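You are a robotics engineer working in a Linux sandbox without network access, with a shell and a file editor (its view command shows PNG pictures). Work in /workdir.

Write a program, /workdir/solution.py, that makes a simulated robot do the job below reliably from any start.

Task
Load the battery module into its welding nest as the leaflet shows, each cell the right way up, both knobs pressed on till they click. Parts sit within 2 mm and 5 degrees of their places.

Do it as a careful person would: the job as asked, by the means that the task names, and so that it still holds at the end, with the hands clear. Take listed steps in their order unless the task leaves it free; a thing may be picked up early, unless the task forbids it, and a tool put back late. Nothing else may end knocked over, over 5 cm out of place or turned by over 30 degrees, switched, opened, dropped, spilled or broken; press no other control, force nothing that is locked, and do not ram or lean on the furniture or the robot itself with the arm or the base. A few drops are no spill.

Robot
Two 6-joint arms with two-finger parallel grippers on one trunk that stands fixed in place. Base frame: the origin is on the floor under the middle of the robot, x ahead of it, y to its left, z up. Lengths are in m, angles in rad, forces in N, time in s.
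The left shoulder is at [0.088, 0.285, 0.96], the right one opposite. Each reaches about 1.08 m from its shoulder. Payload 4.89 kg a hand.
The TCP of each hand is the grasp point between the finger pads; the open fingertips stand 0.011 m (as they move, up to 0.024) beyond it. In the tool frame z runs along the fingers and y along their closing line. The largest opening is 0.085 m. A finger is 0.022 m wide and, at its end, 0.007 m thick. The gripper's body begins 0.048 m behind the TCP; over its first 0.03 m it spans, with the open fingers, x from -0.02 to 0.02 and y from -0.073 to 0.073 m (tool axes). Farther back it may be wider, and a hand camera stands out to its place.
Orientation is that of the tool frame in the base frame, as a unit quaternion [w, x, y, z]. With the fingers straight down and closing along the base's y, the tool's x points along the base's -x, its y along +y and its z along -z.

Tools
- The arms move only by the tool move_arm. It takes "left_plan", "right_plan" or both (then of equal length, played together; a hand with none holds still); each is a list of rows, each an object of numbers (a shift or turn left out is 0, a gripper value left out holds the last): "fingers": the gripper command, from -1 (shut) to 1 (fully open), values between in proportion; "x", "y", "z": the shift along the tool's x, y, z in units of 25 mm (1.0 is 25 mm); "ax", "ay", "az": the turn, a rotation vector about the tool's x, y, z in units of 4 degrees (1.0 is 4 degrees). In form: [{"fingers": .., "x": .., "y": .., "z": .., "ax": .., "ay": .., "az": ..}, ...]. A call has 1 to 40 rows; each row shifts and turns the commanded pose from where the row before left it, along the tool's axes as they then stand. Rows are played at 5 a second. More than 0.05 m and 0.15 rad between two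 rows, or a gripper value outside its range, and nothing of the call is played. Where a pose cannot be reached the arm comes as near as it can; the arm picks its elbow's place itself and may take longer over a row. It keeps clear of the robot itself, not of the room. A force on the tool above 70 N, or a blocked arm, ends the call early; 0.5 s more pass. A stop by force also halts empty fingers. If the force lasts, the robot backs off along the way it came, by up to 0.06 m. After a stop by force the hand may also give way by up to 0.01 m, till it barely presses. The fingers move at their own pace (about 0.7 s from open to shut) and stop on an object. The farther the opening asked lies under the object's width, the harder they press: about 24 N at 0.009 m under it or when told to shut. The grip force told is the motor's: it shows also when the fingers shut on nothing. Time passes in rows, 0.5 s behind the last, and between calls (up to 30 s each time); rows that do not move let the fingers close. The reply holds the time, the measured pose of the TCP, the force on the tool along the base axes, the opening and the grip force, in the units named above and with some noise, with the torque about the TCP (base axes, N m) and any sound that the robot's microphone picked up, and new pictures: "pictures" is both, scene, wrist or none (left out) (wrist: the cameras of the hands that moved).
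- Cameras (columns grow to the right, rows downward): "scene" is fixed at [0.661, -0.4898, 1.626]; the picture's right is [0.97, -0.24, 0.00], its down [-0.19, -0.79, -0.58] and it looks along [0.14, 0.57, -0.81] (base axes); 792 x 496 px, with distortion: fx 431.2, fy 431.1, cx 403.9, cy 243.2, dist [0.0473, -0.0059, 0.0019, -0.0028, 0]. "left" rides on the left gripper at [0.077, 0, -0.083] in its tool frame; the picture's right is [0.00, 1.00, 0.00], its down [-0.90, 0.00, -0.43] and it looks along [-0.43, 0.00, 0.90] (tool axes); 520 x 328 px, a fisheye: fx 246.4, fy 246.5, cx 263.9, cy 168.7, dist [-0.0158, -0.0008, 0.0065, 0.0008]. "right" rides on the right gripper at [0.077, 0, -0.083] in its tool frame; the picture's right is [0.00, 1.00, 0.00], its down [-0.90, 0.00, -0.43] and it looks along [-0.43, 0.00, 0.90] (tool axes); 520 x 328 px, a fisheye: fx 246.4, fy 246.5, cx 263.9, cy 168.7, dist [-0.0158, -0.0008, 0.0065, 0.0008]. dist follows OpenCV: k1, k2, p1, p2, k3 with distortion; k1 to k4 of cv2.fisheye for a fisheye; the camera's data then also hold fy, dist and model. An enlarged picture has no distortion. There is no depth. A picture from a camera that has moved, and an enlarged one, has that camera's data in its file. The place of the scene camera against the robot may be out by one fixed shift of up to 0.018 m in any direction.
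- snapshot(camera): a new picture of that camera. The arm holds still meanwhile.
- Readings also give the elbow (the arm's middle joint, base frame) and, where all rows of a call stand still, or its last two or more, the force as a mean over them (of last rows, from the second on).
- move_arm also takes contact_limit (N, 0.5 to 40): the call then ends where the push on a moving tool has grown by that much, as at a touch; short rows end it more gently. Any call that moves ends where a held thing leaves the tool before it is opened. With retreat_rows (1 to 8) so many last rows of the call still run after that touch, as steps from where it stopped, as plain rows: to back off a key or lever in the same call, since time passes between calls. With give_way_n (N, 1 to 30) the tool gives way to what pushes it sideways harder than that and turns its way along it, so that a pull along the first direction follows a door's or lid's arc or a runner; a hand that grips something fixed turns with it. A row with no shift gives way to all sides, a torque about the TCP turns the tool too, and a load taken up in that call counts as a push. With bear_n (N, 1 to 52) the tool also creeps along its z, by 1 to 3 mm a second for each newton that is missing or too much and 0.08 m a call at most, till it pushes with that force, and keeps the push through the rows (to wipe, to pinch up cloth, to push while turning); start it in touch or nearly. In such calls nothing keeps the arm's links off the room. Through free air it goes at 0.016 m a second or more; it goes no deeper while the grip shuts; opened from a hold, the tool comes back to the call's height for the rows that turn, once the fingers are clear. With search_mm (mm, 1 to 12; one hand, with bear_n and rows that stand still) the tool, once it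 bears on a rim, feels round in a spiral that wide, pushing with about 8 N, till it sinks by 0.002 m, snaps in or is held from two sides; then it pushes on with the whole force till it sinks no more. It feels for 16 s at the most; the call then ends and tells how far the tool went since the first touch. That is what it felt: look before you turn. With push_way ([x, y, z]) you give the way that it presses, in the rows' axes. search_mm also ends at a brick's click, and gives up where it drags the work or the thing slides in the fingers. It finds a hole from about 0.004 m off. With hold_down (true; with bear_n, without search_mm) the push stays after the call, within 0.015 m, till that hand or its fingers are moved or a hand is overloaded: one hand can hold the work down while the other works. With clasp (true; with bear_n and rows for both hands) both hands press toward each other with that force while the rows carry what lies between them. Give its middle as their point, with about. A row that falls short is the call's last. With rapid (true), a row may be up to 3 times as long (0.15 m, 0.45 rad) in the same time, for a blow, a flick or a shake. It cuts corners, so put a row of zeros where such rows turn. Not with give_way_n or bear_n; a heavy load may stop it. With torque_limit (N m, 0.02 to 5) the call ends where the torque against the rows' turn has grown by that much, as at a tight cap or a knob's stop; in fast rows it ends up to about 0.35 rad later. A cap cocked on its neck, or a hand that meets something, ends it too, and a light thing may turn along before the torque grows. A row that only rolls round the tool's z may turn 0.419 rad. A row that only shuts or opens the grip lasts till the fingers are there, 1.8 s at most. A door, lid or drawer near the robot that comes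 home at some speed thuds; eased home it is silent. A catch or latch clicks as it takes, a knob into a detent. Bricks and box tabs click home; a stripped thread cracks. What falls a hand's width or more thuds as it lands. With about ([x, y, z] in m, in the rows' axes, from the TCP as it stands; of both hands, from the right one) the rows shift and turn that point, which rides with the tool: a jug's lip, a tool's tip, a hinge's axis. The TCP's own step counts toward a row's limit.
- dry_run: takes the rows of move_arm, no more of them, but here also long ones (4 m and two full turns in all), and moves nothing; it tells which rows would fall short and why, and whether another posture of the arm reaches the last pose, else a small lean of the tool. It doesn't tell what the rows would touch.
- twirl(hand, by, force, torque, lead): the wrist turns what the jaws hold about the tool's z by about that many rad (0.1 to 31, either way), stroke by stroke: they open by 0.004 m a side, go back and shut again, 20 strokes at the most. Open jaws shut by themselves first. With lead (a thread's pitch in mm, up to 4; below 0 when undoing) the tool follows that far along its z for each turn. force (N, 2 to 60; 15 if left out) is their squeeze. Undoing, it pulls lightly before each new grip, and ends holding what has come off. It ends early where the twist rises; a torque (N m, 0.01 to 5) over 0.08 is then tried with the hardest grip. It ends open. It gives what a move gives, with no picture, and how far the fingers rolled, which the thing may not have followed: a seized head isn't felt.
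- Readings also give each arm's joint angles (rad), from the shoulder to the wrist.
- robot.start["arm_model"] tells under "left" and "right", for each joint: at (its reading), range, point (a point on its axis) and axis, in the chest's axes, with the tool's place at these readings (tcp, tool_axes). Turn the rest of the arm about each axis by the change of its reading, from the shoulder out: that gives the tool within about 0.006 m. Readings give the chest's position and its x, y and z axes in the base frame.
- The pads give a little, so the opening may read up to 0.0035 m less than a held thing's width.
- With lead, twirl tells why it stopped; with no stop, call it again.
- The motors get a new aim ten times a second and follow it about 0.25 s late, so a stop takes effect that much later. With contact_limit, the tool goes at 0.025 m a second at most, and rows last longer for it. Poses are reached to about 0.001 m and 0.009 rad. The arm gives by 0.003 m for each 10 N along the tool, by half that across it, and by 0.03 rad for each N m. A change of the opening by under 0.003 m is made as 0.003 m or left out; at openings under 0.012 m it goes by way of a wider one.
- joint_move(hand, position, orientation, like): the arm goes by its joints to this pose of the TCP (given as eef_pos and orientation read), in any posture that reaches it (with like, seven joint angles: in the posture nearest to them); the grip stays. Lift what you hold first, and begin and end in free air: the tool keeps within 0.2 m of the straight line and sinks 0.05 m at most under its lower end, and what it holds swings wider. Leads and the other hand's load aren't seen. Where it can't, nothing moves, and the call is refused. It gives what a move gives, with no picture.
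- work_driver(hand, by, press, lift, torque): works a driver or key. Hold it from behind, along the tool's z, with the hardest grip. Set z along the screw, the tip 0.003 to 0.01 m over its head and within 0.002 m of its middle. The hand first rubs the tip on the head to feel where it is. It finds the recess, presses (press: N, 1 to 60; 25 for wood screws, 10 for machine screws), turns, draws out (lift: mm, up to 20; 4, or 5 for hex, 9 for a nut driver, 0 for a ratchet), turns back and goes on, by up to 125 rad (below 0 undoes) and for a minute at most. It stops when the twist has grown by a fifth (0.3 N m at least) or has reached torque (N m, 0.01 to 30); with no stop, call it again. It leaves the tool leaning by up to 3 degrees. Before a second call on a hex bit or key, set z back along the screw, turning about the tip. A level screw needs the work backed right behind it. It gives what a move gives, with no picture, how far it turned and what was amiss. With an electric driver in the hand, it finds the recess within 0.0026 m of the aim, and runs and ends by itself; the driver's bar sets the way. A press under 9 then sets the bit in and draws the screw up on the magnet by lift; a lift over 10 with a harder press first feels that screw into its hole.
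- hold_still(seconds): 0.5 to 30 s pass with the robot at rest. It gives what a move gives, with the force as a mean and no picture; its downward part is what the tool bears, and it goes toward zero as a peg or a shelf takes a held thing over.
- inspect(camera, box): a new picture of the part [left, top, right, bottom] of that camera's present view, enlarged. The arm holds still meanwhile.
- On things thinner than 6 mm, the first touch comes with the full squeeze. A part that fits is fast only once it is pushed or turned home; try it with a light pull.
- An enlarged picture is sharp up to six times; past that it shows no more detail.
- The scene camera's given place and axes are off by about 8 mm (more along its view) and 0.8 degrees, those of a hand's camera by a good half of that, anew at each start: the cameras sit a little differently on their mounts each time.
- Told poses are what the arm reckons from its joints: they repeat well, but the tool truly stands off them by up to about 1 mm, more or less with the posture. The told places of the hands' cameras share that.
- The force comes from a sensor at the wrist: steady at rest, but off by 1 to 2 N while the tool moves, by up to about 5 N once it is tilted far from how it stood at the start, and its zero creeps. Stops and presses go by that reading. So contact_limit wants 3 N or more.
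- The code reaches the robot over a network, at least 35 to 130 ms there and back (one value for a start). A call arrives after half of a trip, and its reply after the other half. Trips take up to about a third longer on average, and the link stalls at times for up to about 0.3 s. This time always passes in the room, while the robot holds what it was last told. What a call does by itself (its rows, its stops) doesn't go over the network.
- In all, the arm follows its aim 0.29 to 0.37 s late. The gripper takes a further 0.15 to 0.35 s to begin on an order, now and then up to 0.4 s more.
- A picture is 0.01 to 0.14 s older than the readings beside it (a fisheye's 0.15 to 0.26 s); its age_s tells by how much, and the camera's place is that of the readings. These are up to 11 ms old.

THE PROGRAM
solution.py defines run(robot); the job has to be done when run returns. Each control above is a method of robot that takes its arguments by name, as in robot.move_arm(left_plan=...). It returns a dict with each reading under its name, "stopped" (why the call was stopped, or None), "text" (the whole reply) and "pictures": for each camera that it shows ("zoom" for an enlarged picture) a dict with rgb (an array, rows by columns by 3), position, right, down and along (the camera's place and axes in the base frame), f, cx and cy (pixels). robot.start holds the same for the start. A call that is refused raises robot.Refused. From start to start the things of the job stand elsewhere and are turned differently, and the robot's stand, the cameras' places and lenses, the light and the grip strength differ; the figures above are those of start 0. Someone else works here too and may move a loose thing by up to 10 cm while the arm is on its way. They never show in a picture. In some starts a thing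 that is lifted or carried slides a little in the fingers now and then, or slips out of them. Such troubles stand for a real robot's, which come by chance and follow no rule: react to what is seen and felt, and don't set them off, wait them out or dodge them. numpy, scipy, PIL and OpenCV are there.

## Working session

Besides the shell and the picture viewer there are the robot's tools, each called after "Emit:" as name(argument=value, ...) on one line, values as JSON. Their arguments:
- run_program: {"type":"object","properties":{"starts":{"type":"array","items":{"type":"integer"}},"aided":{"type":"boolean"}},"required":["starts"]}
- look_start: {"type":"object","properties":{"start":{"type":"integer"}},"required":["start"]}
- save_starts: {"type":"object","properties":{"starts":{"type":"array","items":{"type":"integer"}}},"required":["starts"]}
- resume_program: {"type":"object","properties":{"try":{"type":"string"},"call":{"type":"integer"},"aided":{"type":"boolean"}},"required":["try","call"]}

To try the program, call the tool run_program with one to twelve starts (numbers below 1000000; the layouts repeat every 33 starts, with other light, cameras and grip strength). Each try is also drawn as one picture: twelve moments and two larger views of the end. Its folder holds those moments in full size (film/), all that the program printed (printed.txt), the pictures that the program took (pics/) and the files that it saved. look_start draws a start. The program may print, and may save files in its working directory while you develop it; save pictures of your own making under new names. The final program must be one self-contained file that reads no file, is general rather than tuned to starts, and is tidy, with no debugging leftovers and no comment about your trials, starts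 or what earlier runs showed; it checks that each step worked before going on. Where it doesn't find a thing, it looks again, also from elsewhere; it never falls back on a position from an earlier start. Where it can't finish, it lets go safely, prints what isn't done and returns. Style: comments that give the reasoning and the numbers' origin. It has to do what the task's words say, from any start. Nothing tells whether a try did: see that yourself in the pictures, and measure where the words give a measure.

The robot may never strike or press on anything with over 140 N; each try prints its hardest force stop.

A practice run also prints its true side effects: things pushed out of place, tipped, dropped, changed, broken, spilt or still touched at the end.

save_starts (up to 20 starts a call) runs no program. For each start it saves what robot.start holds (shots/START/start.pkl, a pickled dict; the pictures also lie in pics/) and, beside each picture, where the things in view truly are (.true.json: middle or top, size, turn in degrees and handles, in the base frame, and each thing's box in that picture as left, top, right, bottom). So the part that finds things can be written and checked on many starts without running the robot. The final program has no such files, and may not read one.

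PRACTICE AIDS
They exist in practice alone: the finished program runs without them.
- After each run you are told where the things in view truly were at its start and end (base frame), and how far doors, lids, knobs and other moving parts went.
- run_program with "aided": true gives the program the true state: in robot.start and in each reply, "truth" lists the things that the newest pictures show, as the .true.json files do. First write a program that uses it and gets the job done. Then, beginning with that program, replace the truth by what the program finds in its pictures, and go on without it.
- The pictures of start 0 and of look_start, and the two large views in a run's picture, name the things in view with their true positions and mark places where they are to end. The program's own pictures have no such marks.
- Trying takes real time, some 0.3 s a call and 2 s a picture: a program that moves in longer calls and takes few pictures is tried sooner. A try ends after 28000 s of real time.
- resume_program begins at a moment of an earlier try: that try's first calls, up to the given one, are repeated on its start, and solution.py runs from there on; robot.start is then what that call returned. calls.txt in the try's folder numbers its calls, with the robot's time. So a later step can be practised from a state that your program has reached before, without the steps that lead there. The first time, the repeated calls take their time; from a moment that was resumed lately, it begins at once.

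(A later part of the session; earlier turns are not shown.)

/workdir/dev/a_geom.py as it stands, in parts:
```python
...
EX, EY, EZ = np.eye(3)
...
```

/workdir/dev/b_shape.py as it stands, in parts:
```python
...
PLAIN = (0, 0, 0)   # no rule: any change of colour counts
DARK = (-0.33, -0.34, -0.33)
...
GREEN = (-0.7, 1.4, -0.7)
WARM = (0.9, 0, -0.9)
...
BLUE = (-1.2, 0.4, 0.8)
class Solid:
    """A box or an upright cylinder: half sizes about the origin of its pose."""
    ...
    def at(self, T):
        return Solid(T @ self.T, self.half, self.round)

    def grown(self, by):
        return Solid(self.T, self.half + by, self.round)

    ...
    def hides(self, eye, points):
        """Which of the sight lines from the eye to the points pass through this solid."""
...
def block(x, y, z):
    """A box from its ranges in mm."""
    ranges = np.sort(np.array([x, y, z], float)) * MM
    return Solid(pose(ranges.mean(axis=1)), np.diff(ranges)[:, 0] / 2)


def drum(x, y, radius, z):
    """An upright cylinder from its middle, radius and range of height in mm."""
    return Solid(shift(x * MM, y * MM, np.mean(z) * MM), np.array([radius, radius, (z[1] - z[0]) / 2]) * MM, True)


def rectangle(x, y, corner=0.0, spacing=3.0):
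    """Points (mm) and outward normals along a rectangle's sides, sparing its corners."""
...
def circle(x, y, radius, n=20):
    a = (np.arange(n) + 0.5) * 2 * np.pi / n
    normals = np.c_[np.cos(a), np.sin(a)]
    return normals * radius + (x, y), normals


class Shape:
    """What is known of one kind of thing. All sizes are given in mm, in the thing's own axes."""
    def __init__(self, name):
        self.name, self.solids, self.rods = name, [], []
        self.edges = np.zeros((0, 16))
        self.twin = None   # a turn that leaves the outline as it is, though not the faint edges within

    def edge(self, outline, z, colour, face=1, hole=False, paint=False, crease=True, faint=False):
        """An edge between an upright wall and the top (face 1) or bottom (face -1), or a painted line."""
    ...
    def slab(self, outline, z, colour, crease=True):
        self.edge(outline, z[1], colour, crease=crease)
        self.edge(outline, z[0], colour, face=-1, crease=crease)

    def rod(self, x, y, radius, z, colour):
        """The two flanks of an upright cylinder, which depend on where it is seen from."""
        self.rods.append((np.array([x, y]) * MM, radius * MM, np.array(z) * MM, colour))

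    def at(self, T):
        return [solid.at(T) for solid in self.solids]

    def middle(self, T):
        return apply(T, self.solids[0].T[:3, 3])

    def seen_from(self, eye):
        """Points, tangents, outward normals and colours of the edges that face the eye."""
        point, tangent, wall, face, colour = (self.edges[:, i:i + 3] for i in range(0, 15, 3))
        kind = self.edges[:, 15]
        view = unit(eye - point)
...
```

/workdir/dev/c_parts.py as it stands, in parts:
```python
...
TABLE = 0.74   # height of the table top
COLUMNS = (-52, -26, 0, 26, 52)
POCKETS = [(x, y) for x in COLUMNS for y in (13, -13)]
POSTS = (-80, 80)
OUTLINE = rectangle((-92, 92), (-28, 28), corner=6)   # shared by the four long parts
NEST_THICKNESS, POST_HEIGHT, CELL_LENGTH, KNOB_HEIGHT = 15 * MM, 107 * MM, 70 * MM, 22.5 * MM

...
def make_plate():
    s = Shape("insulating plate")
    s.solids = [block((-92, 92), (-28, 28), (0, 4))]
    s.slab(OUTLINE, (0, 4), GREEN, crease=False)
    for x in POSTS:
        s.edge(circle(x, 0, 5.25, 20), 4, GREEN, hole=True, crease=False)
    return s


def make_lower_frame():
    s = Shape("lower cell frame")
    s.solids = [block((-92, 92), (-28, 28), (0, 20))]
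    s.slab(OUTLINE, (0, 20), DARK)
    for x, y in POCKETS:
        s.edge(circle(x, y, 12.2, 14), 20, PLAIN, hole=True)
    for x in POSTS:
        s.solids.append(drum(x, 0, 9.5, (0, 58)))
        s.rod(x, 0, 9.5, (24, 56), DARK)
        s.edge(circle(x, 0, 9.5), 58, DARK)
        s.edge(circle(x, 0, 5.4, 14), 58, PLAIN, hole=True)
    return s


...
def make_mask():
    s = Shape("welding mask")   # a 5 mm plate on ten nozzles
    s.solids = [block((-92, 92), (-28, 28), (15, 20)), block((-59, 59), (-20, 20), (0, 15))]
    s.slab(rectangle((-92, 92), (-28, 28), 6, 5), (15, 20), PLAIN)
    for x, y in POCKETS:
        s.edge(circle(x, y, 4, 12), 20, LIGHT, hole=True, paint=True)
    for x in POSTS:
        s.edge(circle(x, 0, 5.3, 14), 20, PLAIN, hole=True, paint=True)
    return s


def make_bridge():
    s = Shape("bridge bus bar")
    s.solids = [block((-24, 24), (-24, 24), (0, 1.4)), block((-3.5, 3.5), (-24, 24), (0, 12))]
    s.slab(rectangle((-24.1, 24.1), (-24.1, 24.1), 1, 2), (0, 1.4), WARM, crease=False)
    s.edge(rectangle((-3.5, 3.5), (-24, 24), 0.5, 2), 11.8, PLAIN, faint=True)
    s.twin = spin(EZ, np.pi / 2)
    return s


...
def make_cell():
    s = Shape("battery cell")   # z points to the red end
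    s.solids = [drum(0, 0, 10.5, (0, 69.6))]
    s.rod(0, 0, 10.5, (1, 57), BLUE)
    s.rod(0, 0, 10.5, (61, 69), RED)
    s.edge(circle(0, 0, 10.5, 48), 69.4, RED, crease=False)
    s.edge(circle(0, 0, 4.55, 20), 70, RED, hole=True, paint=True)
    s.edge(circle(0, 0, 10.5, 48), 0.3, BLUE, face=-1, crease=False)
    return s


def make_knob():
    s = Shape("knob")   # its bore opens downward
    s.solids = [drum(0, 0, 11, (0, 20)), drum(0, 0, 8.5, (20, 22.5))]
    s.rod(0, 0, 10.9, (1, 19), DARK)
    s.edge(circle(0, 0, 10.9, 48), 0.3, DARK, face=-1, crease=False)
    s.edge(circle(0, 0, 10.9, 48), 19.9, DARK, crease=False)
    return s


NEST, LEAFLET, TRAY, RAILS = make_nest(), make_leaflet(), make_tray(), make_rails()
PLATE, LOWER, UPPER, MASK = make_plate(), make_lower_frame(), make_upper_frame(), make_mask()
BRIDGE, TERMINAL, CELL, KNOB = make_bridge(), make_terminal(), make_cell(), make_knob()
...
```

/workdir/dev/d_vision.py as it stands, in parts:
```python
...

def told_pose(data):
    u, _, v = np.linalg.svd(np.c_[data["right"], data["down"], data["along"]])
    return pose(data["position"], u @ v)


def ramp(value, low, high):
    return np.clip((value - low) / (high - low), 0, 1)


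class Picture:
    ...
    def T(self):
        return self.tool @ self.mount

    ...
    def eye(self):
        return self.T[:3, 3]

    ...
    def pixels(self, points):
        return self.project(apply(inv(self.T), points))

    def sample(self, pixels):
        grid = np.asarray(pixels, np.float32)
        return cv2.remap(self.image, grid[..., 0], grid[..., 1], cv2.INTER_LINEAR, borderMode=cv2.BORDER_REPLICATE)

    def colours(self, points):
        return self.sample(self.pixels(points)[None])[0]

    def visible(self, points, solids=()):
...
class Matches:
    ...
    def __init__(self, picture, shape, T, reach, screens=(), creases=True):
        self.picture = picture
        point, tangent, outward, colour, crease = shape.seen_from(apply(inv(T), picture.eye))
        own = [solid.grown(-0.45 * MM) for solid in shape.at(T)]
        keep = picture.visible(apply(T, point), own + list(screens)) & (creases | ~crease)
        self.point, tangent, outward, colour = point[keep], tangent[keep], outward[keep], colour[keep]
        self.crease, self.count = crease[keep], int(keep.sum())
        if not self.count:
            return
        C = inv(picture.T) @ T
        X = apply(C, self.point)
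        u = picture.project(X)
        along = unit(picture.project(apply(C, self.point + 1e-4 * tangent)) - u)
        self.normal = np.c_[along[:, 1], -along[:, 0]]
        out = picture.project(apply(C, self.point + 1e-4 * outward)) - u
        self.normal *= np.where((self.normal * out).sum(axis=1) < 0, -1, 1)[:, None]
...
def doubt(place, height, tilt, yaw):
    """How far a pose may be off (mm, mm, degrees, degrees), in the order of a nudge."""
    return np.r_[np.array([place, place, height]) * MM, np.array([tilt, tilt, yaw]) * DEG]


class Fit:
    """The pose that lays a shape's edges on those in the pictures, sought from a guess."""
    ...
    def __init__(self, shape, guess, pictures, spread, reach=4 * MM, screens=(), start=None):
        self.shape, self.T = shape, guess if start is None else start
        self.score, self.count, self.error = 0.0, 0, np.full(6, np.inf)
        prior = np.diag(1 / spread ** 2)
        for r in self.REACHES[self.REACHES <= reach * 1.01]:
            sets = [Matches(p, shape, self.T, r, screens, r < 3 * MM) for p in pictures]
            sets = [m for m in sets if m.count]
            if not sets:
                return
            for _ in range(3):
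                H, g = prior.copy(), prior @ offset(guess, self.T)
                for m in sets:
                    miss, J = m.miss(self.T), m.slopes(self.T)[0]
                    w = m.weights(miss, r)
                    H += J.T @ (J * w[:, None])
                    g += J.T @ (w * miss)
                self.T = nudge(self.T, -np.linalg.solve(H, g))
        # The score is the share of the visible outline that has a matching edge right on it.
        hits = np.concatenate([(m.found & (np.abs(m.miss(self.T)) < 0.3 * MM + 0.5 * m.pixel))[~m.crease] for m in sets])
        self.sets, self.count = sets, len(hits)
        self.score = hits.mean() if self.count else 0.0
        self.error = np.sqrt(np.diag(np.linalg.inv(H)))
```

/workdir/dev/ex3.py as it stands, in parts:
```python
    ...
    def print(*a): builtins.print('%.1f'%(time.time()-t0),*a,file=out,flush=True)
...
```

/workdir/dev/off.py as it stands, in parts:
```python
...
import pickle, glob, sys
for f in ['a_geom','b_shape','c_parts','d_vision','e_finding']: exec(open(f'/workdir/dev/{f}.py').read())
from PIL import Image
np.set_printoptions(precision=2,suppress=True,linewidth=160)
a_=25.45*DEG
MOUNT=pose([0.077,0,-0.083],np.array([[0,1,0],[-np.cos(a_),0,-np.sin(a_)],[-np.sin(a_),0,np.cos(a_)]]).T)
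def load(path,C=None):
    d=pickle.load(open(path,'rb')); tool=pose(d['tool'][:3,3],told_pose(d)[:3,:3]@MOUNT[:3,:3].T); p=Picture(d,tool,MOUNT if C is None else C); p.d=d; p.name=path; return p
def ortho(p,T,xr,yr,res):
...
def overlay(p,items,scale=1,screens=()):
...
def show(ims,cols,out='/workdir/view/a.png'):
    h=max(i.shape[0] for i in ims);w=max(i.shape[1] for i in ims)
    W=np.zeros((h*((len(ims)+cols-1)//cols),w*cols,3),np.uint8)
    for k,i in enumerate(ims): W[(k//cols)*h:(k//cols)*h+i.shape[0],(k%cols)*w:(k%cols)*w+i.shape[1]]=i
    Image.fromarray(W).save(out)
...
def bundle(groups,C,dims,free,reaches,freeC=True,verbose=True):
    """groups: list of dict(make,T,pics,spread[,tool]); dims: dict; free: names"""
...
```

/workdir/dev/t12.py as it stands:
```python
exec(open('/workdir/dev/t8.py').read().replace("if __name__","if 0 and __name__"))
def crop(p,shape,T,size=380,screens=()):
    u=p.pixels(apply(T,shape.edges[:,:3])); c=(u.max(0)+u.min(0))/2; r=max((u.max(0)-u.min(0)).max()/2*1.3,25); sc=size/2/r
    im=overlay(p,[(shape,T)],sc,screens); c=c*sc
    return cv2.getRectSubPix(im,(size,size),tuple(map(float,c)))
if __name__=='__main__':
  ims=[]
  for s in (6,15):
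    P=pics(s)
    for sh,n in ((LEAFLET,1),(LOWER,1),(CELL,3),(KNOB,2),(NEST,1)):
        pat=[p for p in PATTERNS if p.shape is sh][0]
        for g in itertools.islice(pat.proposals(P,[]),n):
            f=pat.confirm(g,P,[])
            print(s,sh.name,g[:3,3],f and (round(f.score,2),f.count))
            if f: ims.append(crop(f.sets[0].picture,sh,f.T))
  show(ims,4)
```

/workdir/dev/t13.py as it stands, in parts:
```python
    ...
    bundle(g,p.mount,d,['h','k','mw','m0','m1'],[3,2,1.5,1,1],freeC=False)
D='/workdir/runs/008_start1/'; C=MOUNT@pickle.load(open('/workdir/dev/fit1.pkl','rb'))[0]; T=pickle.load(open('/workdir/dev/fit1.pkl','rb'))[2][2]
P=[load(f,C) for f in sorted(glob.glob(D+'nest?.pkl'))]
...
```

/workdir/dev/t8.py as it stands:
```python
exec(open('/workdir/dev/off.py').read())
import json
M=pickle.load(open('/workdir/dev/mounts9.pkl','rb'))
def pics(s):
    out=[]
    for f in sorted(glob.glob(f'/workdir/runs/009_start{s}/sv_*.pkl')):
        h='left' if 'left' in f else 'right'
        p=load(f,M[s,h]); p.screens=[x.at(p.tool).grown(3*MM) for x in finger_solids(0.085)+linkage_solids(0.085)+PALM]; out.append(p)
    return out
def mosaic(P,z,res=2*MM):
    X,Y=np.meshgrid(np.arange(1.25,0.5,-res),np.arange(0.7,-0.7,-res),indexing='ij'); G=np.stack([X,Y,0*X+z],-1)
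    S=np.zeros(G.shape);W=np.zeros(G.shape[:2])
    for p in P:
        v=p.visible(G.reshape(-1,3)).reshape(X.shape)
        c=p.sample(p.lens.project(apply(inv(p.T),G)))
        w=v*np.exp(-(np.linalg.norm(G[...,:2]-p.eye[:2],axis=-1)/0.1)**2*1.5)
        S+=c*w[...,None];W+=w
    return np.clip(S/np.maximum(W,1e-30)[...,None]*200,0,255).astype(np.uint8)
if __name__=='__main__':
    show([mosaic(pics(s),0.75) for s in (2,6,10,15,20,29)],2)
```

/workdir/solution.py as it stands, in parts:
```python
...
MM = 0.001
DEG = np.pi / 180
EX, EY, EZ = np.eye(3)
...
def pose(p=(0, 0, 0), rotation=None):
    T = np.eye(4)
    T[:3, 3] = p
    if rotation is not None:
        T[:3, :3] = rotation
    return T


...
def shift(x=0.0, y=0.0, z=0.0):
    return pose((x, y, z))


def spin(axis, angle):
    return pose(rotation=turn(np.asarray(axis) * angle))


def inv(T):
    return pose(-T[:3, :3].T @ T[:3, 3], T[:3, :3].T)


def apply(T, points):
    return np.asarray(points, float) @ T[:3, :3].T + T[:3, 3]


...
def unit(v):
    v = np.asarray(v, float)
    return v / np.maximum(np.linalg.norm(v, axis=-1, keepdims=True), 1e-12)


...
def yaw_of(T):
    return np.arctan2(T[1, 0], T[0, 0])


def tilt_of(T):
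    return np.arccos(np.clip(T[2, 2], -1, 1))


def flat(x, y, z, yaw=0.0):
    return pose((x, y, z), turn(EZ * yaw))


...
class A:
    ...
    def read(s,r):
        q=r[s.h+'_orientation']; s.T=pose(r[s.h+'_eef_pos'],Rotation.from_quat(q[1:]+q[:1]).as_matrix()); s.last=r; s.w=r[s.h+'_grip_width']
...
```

```bash
cd /workdir
python3 - <<'EOF'
s=open('dev/c_parts.py').read()
s=s.replace("(0, 1.4), WARM, crease=False)","(0, 1.4), PLAIN, crease=False)")
s=s.replace('''    s.slab(OUTLINE, (0, 4), GREEN, crease=False)
''','''    s.turns = EITHER_WAY
    s.slab(OUTLINE, (0, 4), GREEN, crease=False)
''').replace('''    s.slab(OUTLINE, (0, 20), DARK)
''','''    s.turns = EITHER_WAY
    s.slab(OUTLINE, (0, 20), DARK)
''').replace('''    s.slab(rectangle((-92, 92), (-28, 28), 6, 5), (15, 20), PLAIN)
''','''    s.turns = EITHER_WAY
    s.slab(rectangle((-92, 92), (-28, 28), 6, 5), (15, 20), PLAIN)
''').replace('''    s.slab(rectangle((-24.1, 24.1), (-24.1''','''    s.turns = EITHER_WAY
    s.slab(rectangle((-24.1, 24.1), (-24.1''').replace('''    s.rod(0, 0, 10.5, (1, 57), BLUE)
''','''    s.turns = ANY_WAY
    s.rod(0, 0, 10.5, (1, 57), BLUE)
''').replace('''    s.rod(0, 0, 10.9, (1, 19), DARK)
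''','''    s.turns = ANY_WAY
    s.rod(0, 0, 10.9, (1, 19), DARK)
''')
s=s.replace('''NEST_THICKNESS, POST''','''EITHER_WAY, ANY_WAY = ([spin(EZ, a * DEG) for a in range(0, 360, step)] for step in (180, 15))
NEST_THICKNESS, POST''')
open('dev/c_parts.py','w').write(s)
s=open('dev/b_shape.py').read()
s=s.replace('''        self.twin = None''','''        self.turns = [np.eye(4)]   # the turns that change nothing about it
        self.twin = None''')
s=s.replace('''    def middle(self, T):
        return apply(T, self.solids[0].T[:3, 3])

''','''    def middle(self, T):
        return apply(T, self.solids[0].T[:3, 3])

    def skin(self, T, spacing=8 * MM):
        return np.vstack([solid.skin(spacing) for solid in self.at(T)])

''')
open('dev/b_shape.py','w').write(s)
s=open('dev/d_vision.py').read()
a=s.index('def told_pose'); b=s.index('def ramp')
told=s[a:b]; s=s[:a]+s[b:]
s=s.replace('''        self.picture = picture
        point, tangent''','''        self.picture = picture
        point, tangent''')
s=s.replace('''        self.crease, self.count = crease[keep], int(keep.sum())
''','''        self.crease, self.count, self.share = crease[keep], int(keep.sum()), keep.mean()
''')
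s=s.replace('''        self.score, self.count, self.error = 0.0, 0, np.full(6, np.inf)
''','''        self.score, self.count, self.merit, self.error = 0.0, 0, 0.0, np.full(6, np.inf)
''').replace('''        self.error = np.sqrt(''','''        self.merit = self.score * np.sqrt(max(m.share for m in sets))   # a thing that is mostly hidden proves less
        self.error = np.sqrt(''')
open('dev/d_vision.py','w').write(s)
s=open('dev/off.py').read()
s=s.replace("a_=25.45*DEG",told+"a_=25.45*DEG").replace("tool=pose(d['tool'][:3,3],told_pose(d)[:3,:3]@MOUNT[:3,:3].T)","tool=d['tool']").replace("'e_finding']","'e_finding','f_arm','g_plan']")
open('dev/off.py','w').write(s)
EOF
cat > dev/e_finding.py <<'EOF'


# ----------------------------------------------------------------------------------------------
# Finding things: a colour pattern on a chart of the table proposes places, the edges confirm them.
# ----------------------------------------------------------------------------------------------

GRID = 2 * MM
CHART_X, CHART_Y = np.arange(0.5, 1.22, GRID), np.arange(-0.74, 0.74, GRID)   # as far as the arms reach


def tints(colours):
    """How surely (0 to 1) each colour is one of the job's. Shares of the sum don't mind shadows."""
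    r, g, b = np.moveaxis(colours / (colours.sum(axis=-1, keepdims=True) + 0.1), -1, 0)
    red = ramp(r + b - 2 * g, 0.18, 0.32) * ramp(r - b, 0.1, 0.2)
    return {"red": red, "warm": ramp(r - b, 0.1, 0.22) * (1 - red), "green": ramp(2 * g - r - b, 0.12, 0.28),
            "blue": ramp(b - r, 0.12, 0.24), "dark": ramp(colours.max(axis=-1), 0.58, 0.42),
            "black": ramp(colours.max(axis=-1), 0.34, 0.2)}


def evidence(picture, tint):
    if tint == "shade":   # darker than its surroundings: holes, and the shadow line at the foot of a grey thing
        grey = picture.image.max(axis=2)
        return ramp(1 - grey / (cv2.GaussianBlur(grey, (0, 0), 7) + 0.02), 0.02, 0.2)
    return tints(picture.image)[tint]


def chart(pictures, tint, level, screens=()):
    """A tint at one height over the table (rows y, columns x), and where it was seen at all."""
    x, y = np.meshgrid(np.float32(CHART_X), np.float32(CHART_Y))
    total, weight = np.zeros((2,) + x.shape, np.float32)
    plane = np.array([[GRID, 0, CHART_X[0]], [0, GRID, CHART_Y[0]], [0, 0, level], [0, 0, 1]])
    for p in pictures:
        H = np.array([[p.focal, 0, p.centre[0]], [0, p.focal, p.centre[1]], [0, 0, 1]]) @ (inv(p.T) @ plane)[:3]
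        free, shown = (cv2.warpPerspective(image, H, x.shape[::-1], flags=cv2.INTER_LINEAR | cv2.WARP_INVERSE_MAP)
                       for image in (p.free(screens, level), cv2.blur(evidence(p, tint), (3, 3))))
        slant = ((x - p.eye[0]) ** 2 + (y - p.eye[1]) ** 2) / (p.eye[2] - level) ** 2
        w = free / (0.3 + slant) ** 2   # steep views weigh most
        total += w * shown
        weight += w
    return total / (weight + 1e-3), weight > 0.1


def spot(x, y):
    return block(x, y, (-50, 50))


def dot(x, y, radius):
    return drum(x, y, radius, (-50, 50))


def band(x, y):
    """The shadow line around a rectangle."""
    return ([spot(x, (edge, edge + 4 * side)) for edge, side in zip(y, (-1, 1))]
            + [spot((edge, edge + 4 * side), y) for edge, side in zip(x, (-1, 1))])


def distance(points, solids):
    return np.min([solid.distance(points) for solid in solids] + [np.ones(len(points))], axis=0)


def overlaps(shape, T, solids):
    """Whether the upper half of a thing would lie inside other things (the foot of a cell may: in the tray)."""
    body = shape.solids[0].at(T)
    points = body.grown(-min(3 * MM, body.half.min() / 2)).skin(8 * MM)
    return (distance(points[points[:, 2] >= body.T[2, 3] - 1e-6], solids) < 0).mean() > 0.12


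class Pattern:
    """How a thing that rests in one way looks from above: spots of a tint, with a rim that lacks it."""

    def __init__(self, shape, tint, level, spots, turns, rest=np.eye(4), spread=(5, 1, 0.3, 5), least=0.55):
        self.shape, self.tint, self.level, self.spots = shape, tint, TABLE + level * MM, spots
        self.turns, self.rest, self.spread, self.least = np.asarray(turns) * DEG, rest, doubt(*spread), least
        self.size = int(max(np.linalg.norm(s.T[:2, 3]) + np.linalg.norm(s.half[:2]) for s in spots) / GRID) + 4

    def template(self, yaw):
        x, y = np.meshgrid(*[np.arange(-self.size, self.size + 1) * GRID] * 2)
        points = apply(spin(EZ, -yaw), np.c_[x.ravel(), y.ravel(), 0 * x.ravel()])
        d = distance(points, self.spots).reshape(x.shape) / GRID
        on = np.clip(0.5 - d, 0, 1)
        rim = np.clip(3.5 - d, 0, 1) - on
        return np.float32(on / on.sum() - rim / rim.sum())

    def proposals(self, pictures, screens, front):
        """Poses where the pattern shows, the clearest first."""
        shown, seen = chart(pictures, self.tint, self.level, screens)
        # What is wider than 80 mm both ways is the floor or other furniture, not a part.
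        wide = cv2.morphologyEx(np.maximum(shown, ~seen), cv2.MORPH_OPEN, np.ones((41, 41), np.uint8))
        shown = np.maximum(shown - wide, 0) * (CHART_X > front)
        scores = np.array([cv2.filter2D(shown, -1, self.template(a), borderType=cv2.BORDER_CONSTANT) for a in self.turns])
        best, which = scores.max(axis=0), scores.argmax(axis=0)
        while best.max() > 0.15:
            row, column = np.unravel_index(best.argmax(), best.shape)
            yield flat(CHART_X[column], CHART_Y[row], TABLE, self.turns[which[row, column]]) @ self.rest
            cv2.circle(best, (int(column), int(row)), 6 + self.size // 8, 0, -1)

    def confirm(self, guess, pictures, screens):
        """The best fit in the two pictures that show the thing best."""
        points = apply(guess, self.shape.edges[:, :3])
        merit = [p.visible(points, screens).mean() ** 2 / np.linalg.norm(p.eye - guess[:3, 3]) for p in pictures]
        fits = [Fit(self.shape, guess, [pictures[i]], self.spread, reach, screens)
                for i in np.argsort(merit)[::-1][:2] if merit[i] > 0.2 for reach in (4 * MM, 8 * MM)]
        return max((f for f in fits if f.count > 20 and f.score > self.least), key=lambda f: f.merit, default=None)

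    def find(self, pictures, known, wanted, front):
        """The best fits, up to so many, that overlap neither each other nor the known solids."""
        guesses = itertools.islice(self.proposals(pictures, known, front), wanted + 5)
        fits = [self.confirm(guess, pictures, known) for guess in guesses]
        found, taken = [], list(known)
        for fit in sorted(filter(None, fits), key=lambda f: -f.merit):
            if len(found) < wanted and not overlaps(self.shape, fit.T, taken):
                found.append(fit)
                taken += self.shape.at(fit.T)
        return found


HALF_TURN, FACING_ROBOT = np.arange(-180, 0, 4), np.arange(-130, -49, 2)
LONG_PART = [spot((-92, 92), (-28, 28))]
LEANING = (6, 8, 6, 5)   # long parts lie on the table, on the 10 mm rails, or aslant on both
# Large things come first: what they cover is no longer taken for something small of the same colour.
PATTERNS = [
    Pattern(NEST, "red", 15, [spot((x - 10, x + 10), (-7, 7)) for x in COLUMNS[::2]], FACING_ROBOT,
            shift(0, 39 * MM, NEST_THICKNESS)),
    Pattern(LEAFLET, "red", 18, [spot((x - 7, x + 7), (-5, 5)) for x in (-37.4, 0, 37.4)], FACING_ROBOT,
            shift(-100 * MM, -8 * MM, 3 * MM) @ spin(EX, 60.5 * DEG), (5, 3, 2, 3)),
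    Pattern(PLATE, "green", 12, LONG_PART, HALF_TURN, shift(z=8 * MM), LEANING),
    Pattern(UPPER, "warm", 20, LONG_PART, HALF_TURN, shift(z=8 * MM), LEANING),
    Pattern(LOWER, "dark", 24, LONG_PART, HALF_TURN, shift(z=6 * MM), LEANING, least=0.5),
    Pattern(MASK, "shade", 20, [dot(x, y, 4) for x, y in POCKETS + [(x, 0) for x in POSTS]], HALF_TURN, spread=(5, 4, 3, 5)),
    Pattern(RAILS, "shade", 9, band((-150, 150), (39, 51)) + band((-150, 150), (-51, -39)), FACING_ROBOT + 90, least=0.45),
    Pattern(TRAY, "shade", 16, band((-128, 128), (-50, 50)), FACING_ROBOT, least=0.45),
    Pattern(CELL, "red", 67, [dot(0, 0, 11)], [0], spread=(5, 1, 1, 1)),
    Pattern(BRIDGE, "warm", 2, [spot((-24, 24), (-24, 24))], np.arange(0, 90, 6)),
    Pattern(TERMINAL, "warm", 2, [spot((-11, 11), (-24, 24))], np.arange(0, 180, 6)),
    Pattern(KNOB, "black", 14, [dot(0, 0, 11.5)], [0], spread=(5, 1, 1, 1)),
]
FIXTURES = (NEST, LEAFLET, TRAY, RAILS)
NUMBERS = {CELL: 10, BRIDGE: 2, KNOB: 2}   # of all else there is one


def clarity(shape, T, pictures, screens):
    """How clearly the pictures show the shape's faint edges (walls, ridge) where this pose puts them."""
    edges = shape.edges[shape.edges[:, 15] == 3]
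    points, across = apply(T, edges[:, :3]), edges[:, 6:9] @ T[:3, :3].T
    contrasts = []
    for picture in pictures:
        seen = picture.visible(points, screens)
        if seen.mean() > 0.5:
            u = picture.pixels(points[seen])
            normal = unit(picture.pixels(points[seen] + 1e-4 * across[seen]) - u)
            profile = picture.sample(u[:, None] + np.linspace(-2, 2, 5)[None, :, None] * normal[:, None])
            change = np.linalg.norm(profile.max(axis=1) - profile.min(axis=1), axis=1)
            contrasts.append(np.median(change / profile.sum(axis=2).mean(axis=1)))
    return np.mean(contrasts) if contrasts else 0.0


def overhang(shape, T, pictures, screens):
    """Whether copper shows (+) or not (-) where this pose has the terminal's tab stand out past its foot."""
    foot, tab = shape.at(T)
    points = Solid(tab.T, np.maximum(tab.half - 1.5 * MM, 0)).skin(2 * MM)
    total = 0.0
    for picture in pictures:
        beyond = picture.eye + 1.5 * (points - picture.eye)
        seen = picture.visible(points, screens) & ~foot.grown(np.array([1.2, 1.2, 0]) * MM).hides(picture.eye, beyond)
        if seen.any():
            total += (tints(picture.colours(points[seen]))["warm"] - 0.5).sum() / len(points)
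    return total


def which_way(fit, pictures, screens):
    """The fit's pose or its twin, and by what margin the pictures prefer it."""
    shape, picture = fit.shape, fit.sets[0].picture
    if shape.twin is None:
        return fit.T, np.inf
    poses = [fit.T, Fit(shape, fit.T @ shape.twin, [picture], doubt(2, 0.3, 0.3, 2), 2 * MM, screens).T]
    scores = [(overhang if shape is TERMINAL else clarity)(shape, T, pictures, screens) for T in poses]
    return poses[np.argmax(scores)], abs(scores[0] - scores[1])


class Thing:
    def __init__(self, shape, T, state):
        self.shape, self.T = shape, T
        self.state = state   # fixed, loose, held or placed
        self.certainty = np.inf   # how clearly it was seen which way round it lies

    @property
    def solids(self):
        return self.shape.at(self.T)


class Bench:
    """All that is known to be on the table."""

    def __init__(self):
        self.things, self.front = [], CHART_X[0]

    def of(self, shape, *states):
        return [t for t in self.things if t.shape is shape and (not states or t.state in states)]

    @property
    def nest(self):
        return self.of(NEST)[0].T

    def solids(self, *but):
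        return [solid for t in self.things if t.state != "held" and t not in but for solid in t.solids]

    def missing(self, shape):
        return NUMBERS.get(shape, 1) - len(self.of(shape))

    def take_stock(self, pictures):
        """Finds all loose things anew, and the fixtures that aren't known yet."""
        if not self.things:   # the table begins where the dark floor ends
            floor = chart(pictures, "dark", TABLE)[0][np.abs(CHART_Y) < 0.3].mean(axis=0) > 0.45
            self.front = CHART_X[floor & (CHART_X < 0.7)].max(initial=self.front) + GRID
        self.things = [t for t in self.things if t.state != "loose"]
        for pattern in PATTERNS:
            shape, known = pattern.shape, self.solids()
            if self.missing(shape):
                for fit in pattern.find(pictures, known, self.missing(shape), self.front):
                    thing = Thing(shape, fit.T, "fixed" if shape in FIXTURES else "loose")
                    thing.T, thing.certainty = which_way(fit, pictures, known)
                    self.things.append(thing)
                    note("found", shape.name, where(thing.T), "score %.2f merit %.2f sure %.2f" % (fit.score, fit.merit, thing.certainty))   # DEV
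EOF
touch dev/f_arm.py dev/g_plan.py
cat >> dev/off.py <<'EOF'
NOTES=[]
def note(*a): NOTES.append(' '.join(map(str,a)))
def where(T): return '(%.1f %.1f %.1f) yaw %.1f tilt %.1f'%(*(T[:3,3]/MM),yaw_of(T)/DEG,tilt_of(T)/DEG)
EOF
cat > dev/t11.py <<'EOF'
exec(open('/workdir/dev/t8.py').read().replace("if __name__","if 0 and __name__"))
import time
for s in map(int,sys.argv[1:]):
    P=pics(s); truth=json.load(open(f'/workdir/shots/{s}/pics/000_scene.true.json')); truth=truth.get('things',truth)
    b=Bench(); t=time.time(); NOTES.clear(); b.take_stock(P); print('start',s,'front',b.front,'%.1fs'%(time.time()-t),'missing',[p.shape.name for p in PATTERNS if b.missing(p.shape)])
    for th,n in zip(b.things,NOTES):
        c=[x for x in truth if x['name']==th.shape.name]; top=max(x.T[2,3]+x.half[2] for x in th.shape.solids); mid=apply(th.T,[0,0,top/2])
        e=min(c,key=lambda x:np.linalg.norm(mid-x['centre'])) if c else None
        if th.shape in (LOWER,TERMINAL,TRAY,RAILS): print('  ',n,'' if not e else 'd%.1f yaw %d tilt %d'%(np.linalg.norm(mid-e['centre'])/MM,e['yaw'],e['tilt']))
        elif e and np.linalg.norm(mid-e['centre'])>0.003: print('  ??',n,e['centre'])
    pickle.dump([(t.shape.name,t.T,t.state) for t in b.things],open(f'/workdir/dev/things{s}.pkl','wb'))
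EOF
export OPENBLAS_NUM_THREADS=1; python3 dev/t11.py 2 6 10 15 20 29
```

```text
start 2 front 0.5880000000000001 17.3s missing ['battery cell', 'bridge bus bar', 'terminal bus bar']
   found lower cell frame (1029.7 -319.7 746.7) yaw -144.7 tilt 3.2 score 0.71 merit 0.70 sure inf d2.3 yaw -145 tilt 4
   found rails (831.1 -310.7 740.1) yaw -0.2 tilt 0.0 score 0.98 merit 0.61 sure inf 
   found cell tray (937.3 -2.5 740.0) yaw -93.0 tilt 0.0 score 0.82 merit 0.54 sure inf 
  ?? found bridge bus bar (639.4 -23.1 740.1) yaw 170.0 tilt 0.0 score 0.92 merit 0.91 sure 0.21 [0.637, -0.021, 0.746]
start 6 front 0.5860000000000001 16.5s missing ['battery cell']
   found lower cell frame (930.5 -344.4 750.4) yaw -96.0 tilt 2.1 score 0.53 merit 0.31 sure inf d19.9 yaw -98 tilt 5
   found rails (829.9 -410.7 739.9) yaw 0.2 tilt 0.0 score 1.00 merit 0.64 sure inf 
   found cell tray (641.9 329.8 740.0) yaw -89.9 tilt 0.0 score 0.86 merit 0.73 sure inf 
   found terminal bus bar (1018.6 26.8 740.1) yaw 70.5 tilt 0.0 score 0.91 merit 0.91 sure 0.00 d1.7 yaw 70 tilt 0
start 10 front 0.5860000000000001 16.2s missing []
   found lower cell frame (990.5 -399.6 742.9) yaw -42.4 tilt 3.1 score 0.51 merit 0.51 sure inf d6.0 yaw -43 tilt 13
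   found rails (826.0 -360.3 740.0) yaw 0.1 tilt 0.0 score 1.00 merit 0.67 sure inf 
   found cell tray (852.3 185.5 740.0) yaw -89.9 tilt 0.0 score 0.58 merit 0.55 sure inf 
   found terminal bus bar (766.4 -113.4 740.0) yaw 168.3 tilt 0.0 score 0.77 merit 0.77 sure 0.00 d0.9 yaw -12 tilt 0
start 15 front 0.5860000000000001 16.0s missing []
   found lower cell frame (967.8 -263.2 746.5) yaw -8.9 tilt 5.1 score 0.50 merit 0.45 sure inf d4.3 yaw -8 tilt 14
   found rails (748.0 -210.2 740.0) yaw -0.3 tilt 0.0 score 0.55 merit 0.45 sure inf 
   found cell tray (641.2 -408.1 740.0) yaw -90.4 tilt 0.0 score 0.64 merit 0.64 sure inf 
   found terminal bus bar (973.8 -124.4 740.0) yaw -163.6 tilt 0.0 score 1.00 merit 0.93 sure 0.36 d1.7 yaw -163 tilt 0
start 20 front 0.5860000000000001 15.9s missing []
   found lower cell frame (936.9 -458.8 743.3) yaw -103.3 tilt 2.4 score 0.51 merit 0.33 sure inf d15.2 yaw 74 tilt 5
   found rails (829.7 -510.0 739.9) yaw 0.1 tilt 0.0 score 0.98 merit 0.71 sure inf 
   found cell tray (853.4 34.9 740.0) yaw -90.0 tilt 0.0 score 0.88 merit 0.68 sure inf 
   found terminal bus bar (926.3 -201.4 740.0) yaw 25.1 tilt 0.0 score 0.96 merit 0.89 sure 0.39 d0.8 yaw 25 tilt 0
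start 29 front 0.5860000000000001 16.5s missing ['lower cell frame']
   found rails (788.0 -309.0 739.9) yaw -0.0 tilt 0.0 score 0.65 merit 0.50 sure inf 
   found cell tray (854.6 234.8 740.0) yaw -90.0 tilt 0.0 score 0.84 merit 0.67 sure inf 
   found terminal bus bar (911.2 -36.6 740.0) yaw 15.6 tilt 0.0 score 0.87 merit 0.81 sure 0.58 d3.5 yaw 15 tilt 0
```

```bash
cd /workdir; cat > dev/t15.py <<'EOF'
exec(open('/workdir/dev/t13.py').read().split("def leaf")[0])
import time
ims=[]
pat=[p for p in PATTERNS if p.shape is LOWER][0]
for s in (2,6,10,15,20,29):
    P=pics(s); truth=json.load(open(f'/workdir/shots/{s}/pics/000_scene.true.json')); truth=truth.get('things',truth); e=[x for x in truth if 'lower' in x['name']][0]
    g=next(pat.proposals(P,[],0.586)); points=apply(g,LOWER.edges[:,:3])
    merit=[p.visible(points).mean()**2/np.linalg.norm(p.eye-g[:3,3]) for p in P]; order=np.argsort(merit)[::-1]
    print(s,where(g),e['centre'],e['yaw'],e['tilt'],np.round(np.sort(merit)[::-1][:3],2))
    for i in order[:2]:
        R=[]; t=time.time()
        for a in (-10,0,10):
            for b in (-5,0,5):
                st=g@shift(z=0.02)@spin(EX,a*DEG)@spin(EY,b*DEG)@shift(z=-0.02)
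                f=Fit(LOWER,g,[P[i]],doubt(6,8,10,5),8*MM,start=st); R.append(f)
        f=max(R,key=lambda f:f.score); print('   ',np.round([f.score for f in R],2),where(f.T),'d%.1f'%(np.linalg.norm(apply(f.T,[0,0,0.029])-e['centre'])/MM),'%.2fs'%(time.time()-t))
        ims.append(crop(P[i],LOWER,f.T))
show(ims,4)
EOF
export OPENBLAS_NUM_THREADS=1; python3 dev/t15.py
```

```text
2 (1028.0 -322.0 746.0) yaw -144.0 tilt 0.0 [1.029, -0.318, 0.775] -145.0 4 [2.25 0.29 0.  ]
    [0.6  0.59 0.57 0.71 0.71 0.71 0.71 0.71 0.71] (1029.7 -319.7 746.8) yaw -144.7 tilt 3.2 d2.2 0.41s
    [0.78 0.77 0.77 0.78 0.78 0.78 0.78 0.78 0.78] (1030.8 -320.0 745.0) yaw -145.0 tilt 3.9 d3.6 0.30s
6 (942.0 -328.0 746.0) yaw -96.0 tilt 0.0 [0.933, -0.325, 0.776] -98.0 5 [2.35 0.17 0.13]
    [0.26 0.24 0.22 0.28 0.16 0.26 0.32 0.3  0.28] (944.5 -328.7 748.7) yaw -95.5 tilt 10.1 d7.1 0.34s
    [0.56 0.25 0.2  0.42 0.23 0.25 0.42 0.45 0.25] (936.9 -325.8 743.5) yaw -97.6 tilt 5.0 d4.9 0.31s
10 (986.0 -402.0 746.0) yaw -40.0 tilt 0.0 [0.99, -0.398, 0.777] -43.0 13 [2.39 0.01 0.  ]
    [0.26 0.73 0.36 0.26 0.48 0.51 0.39 0.49 0.49] (986.8 -401.3 748.7) yaw -42.4 tilt 12.1 d1.5 0.39s
    [0.57 0.65 1.   0.65 0.65 1.   0.65 1.   1.  ] (987.9 -400.0 748.4) yaw -42.2 tilt 5.1 d2.7 0.28s
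15 (968.0 -262.0 746.0) yaw -8.0 tilt 0.0 [0.967, -0.269, 0.778] -8.0 14 [1.51 1.12 0.13]
    [0.49 0.49 0.5  0.48 0.5  0.51 0.52 0.54 0.53] (968.0 -263.4 747.4) yaw -9.3 tilt 7.0 d2.8 0.37s
    [0.41 0.36 0.38 0.38 0.37 0.37 0.36 0.46 0.48] (967.2 -266.1 745.4) yaw -8.1 tilt 5.1 d4.1 0.34s
20 (946.0 -436.0 746.0) yaw -104.0 tilt 0.0 [0.937, -0.444, 0.777] 74.0 5 [2.42 0.15 0.  ]
    [0.24 0.43 0.17 0.26 0.24 0.22 0.22 0.29 0.32] (938.4 -435.2 749.5) yaw -105.2 tilt 8.9 d11.3 0.37s
    [0.67 0.62 0.66 0.63 0.68 0.68 0.66 0.68 0.67] (942.4 -434.8 743.6) yaw -103.6 tilt 2.7 d11.7 0.29s
29 (676.0 580.0 746.0) yaw -180.0 tilt 0.0 [0.869, -0.29, 0.779] 120.0 0 [1.88 0.   0.  ]
    [0.29 0.29 0.28 0.3  0.28 0.28 0.3  0.31 0.31] (676.5 585.1 747.7) yaw 179.4 tilt 4.5 d894.0 0.37s
    [0. 0. 0. 0. 0. 0. 0. 0. 0.] (674.3 583.5 746.4) yaw -179.1 tilt 11.2 d889.5 0.01s
```

View /workdir/view/a.png

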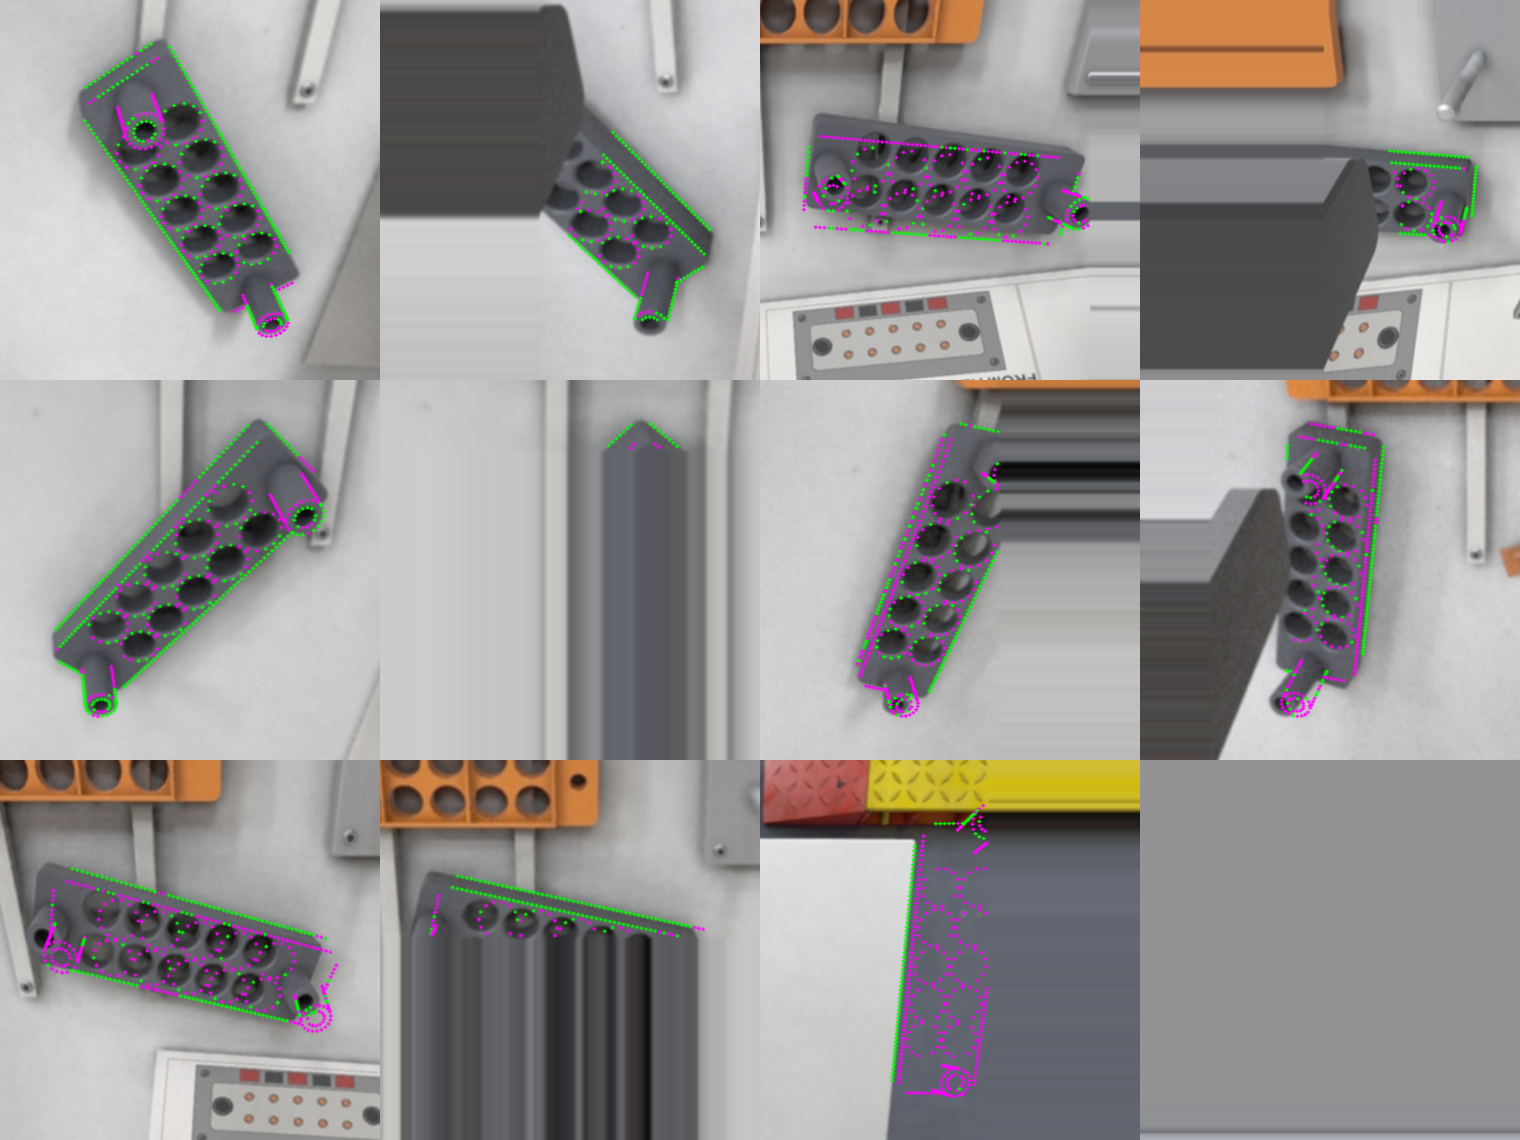

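```bash
cd /workdir; cat > dev/t16.py <<'EOF'
exec(open('/workdir/dev/t13.py').read().split("def leaf")[0])
import time
def lower(d,var=0):
    s=Shape('lower'); s.solids=[block((-92,92),(-28,28),(0,17))]+[drum(x,0,9.5,(0,58)) for x in POSTS]
    s.edge(OUTLINE,20,DARK); s.edge(OUTLINE,0,DARK,face=-1)
    for x,y in POCKETS: s.edge(circle(x,y,d['r'],14),d['z'],LIGHT,hole=True,paint=True)
    for x in POSTS:
        s.rod(x,0,9.5,(36,56),DARK); s.edge(circle(x,0,9.5),58,DARK); s.edge(circle(x,0,d['rs'],14),d['zs'],LIGHT,hole=True,paint=True)
    return s
D='/workdir/runs/008_start1/'; F=pickle.load(open('/workdir/dev/fit1.pkl','rb')); C=MOUNT@F[0]; T=F[2][3]
P=[load(f,C) for f in sorted(glob.glob(D+'lower?.pkl'))]
d=dict(r=10.9,z=18.7,rs=5.3,zs=57.8); g=[dict(make=lower,T=T,pics=P,spread=doubt(5,3,3,2))]
bundle(g,C,d,list(d),[2,1.5,1,1,.7,.7],freeC=False)
show([overlay(p,[(lower(d),g[0]['T'])]) for p in P],3)
EOF
export OPENBLAS_NUM_THREADS=1; python3 dev/t16.py
```

```text
C [-0.71  1.33  6.05] [ 0.05  0.18 -0.57]
lower [1018.02 -344.55  739.01] yaw 58.77 tilt 0.36 0.88/0.10 0.67/0.30 0.93/0.09 0.73/0.15
{'r': (10.74, 0.06), 'z': (18.6, 0.18), 'rs': (5.47, 0.13), 'zs': (57.98, 0.29)}
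```

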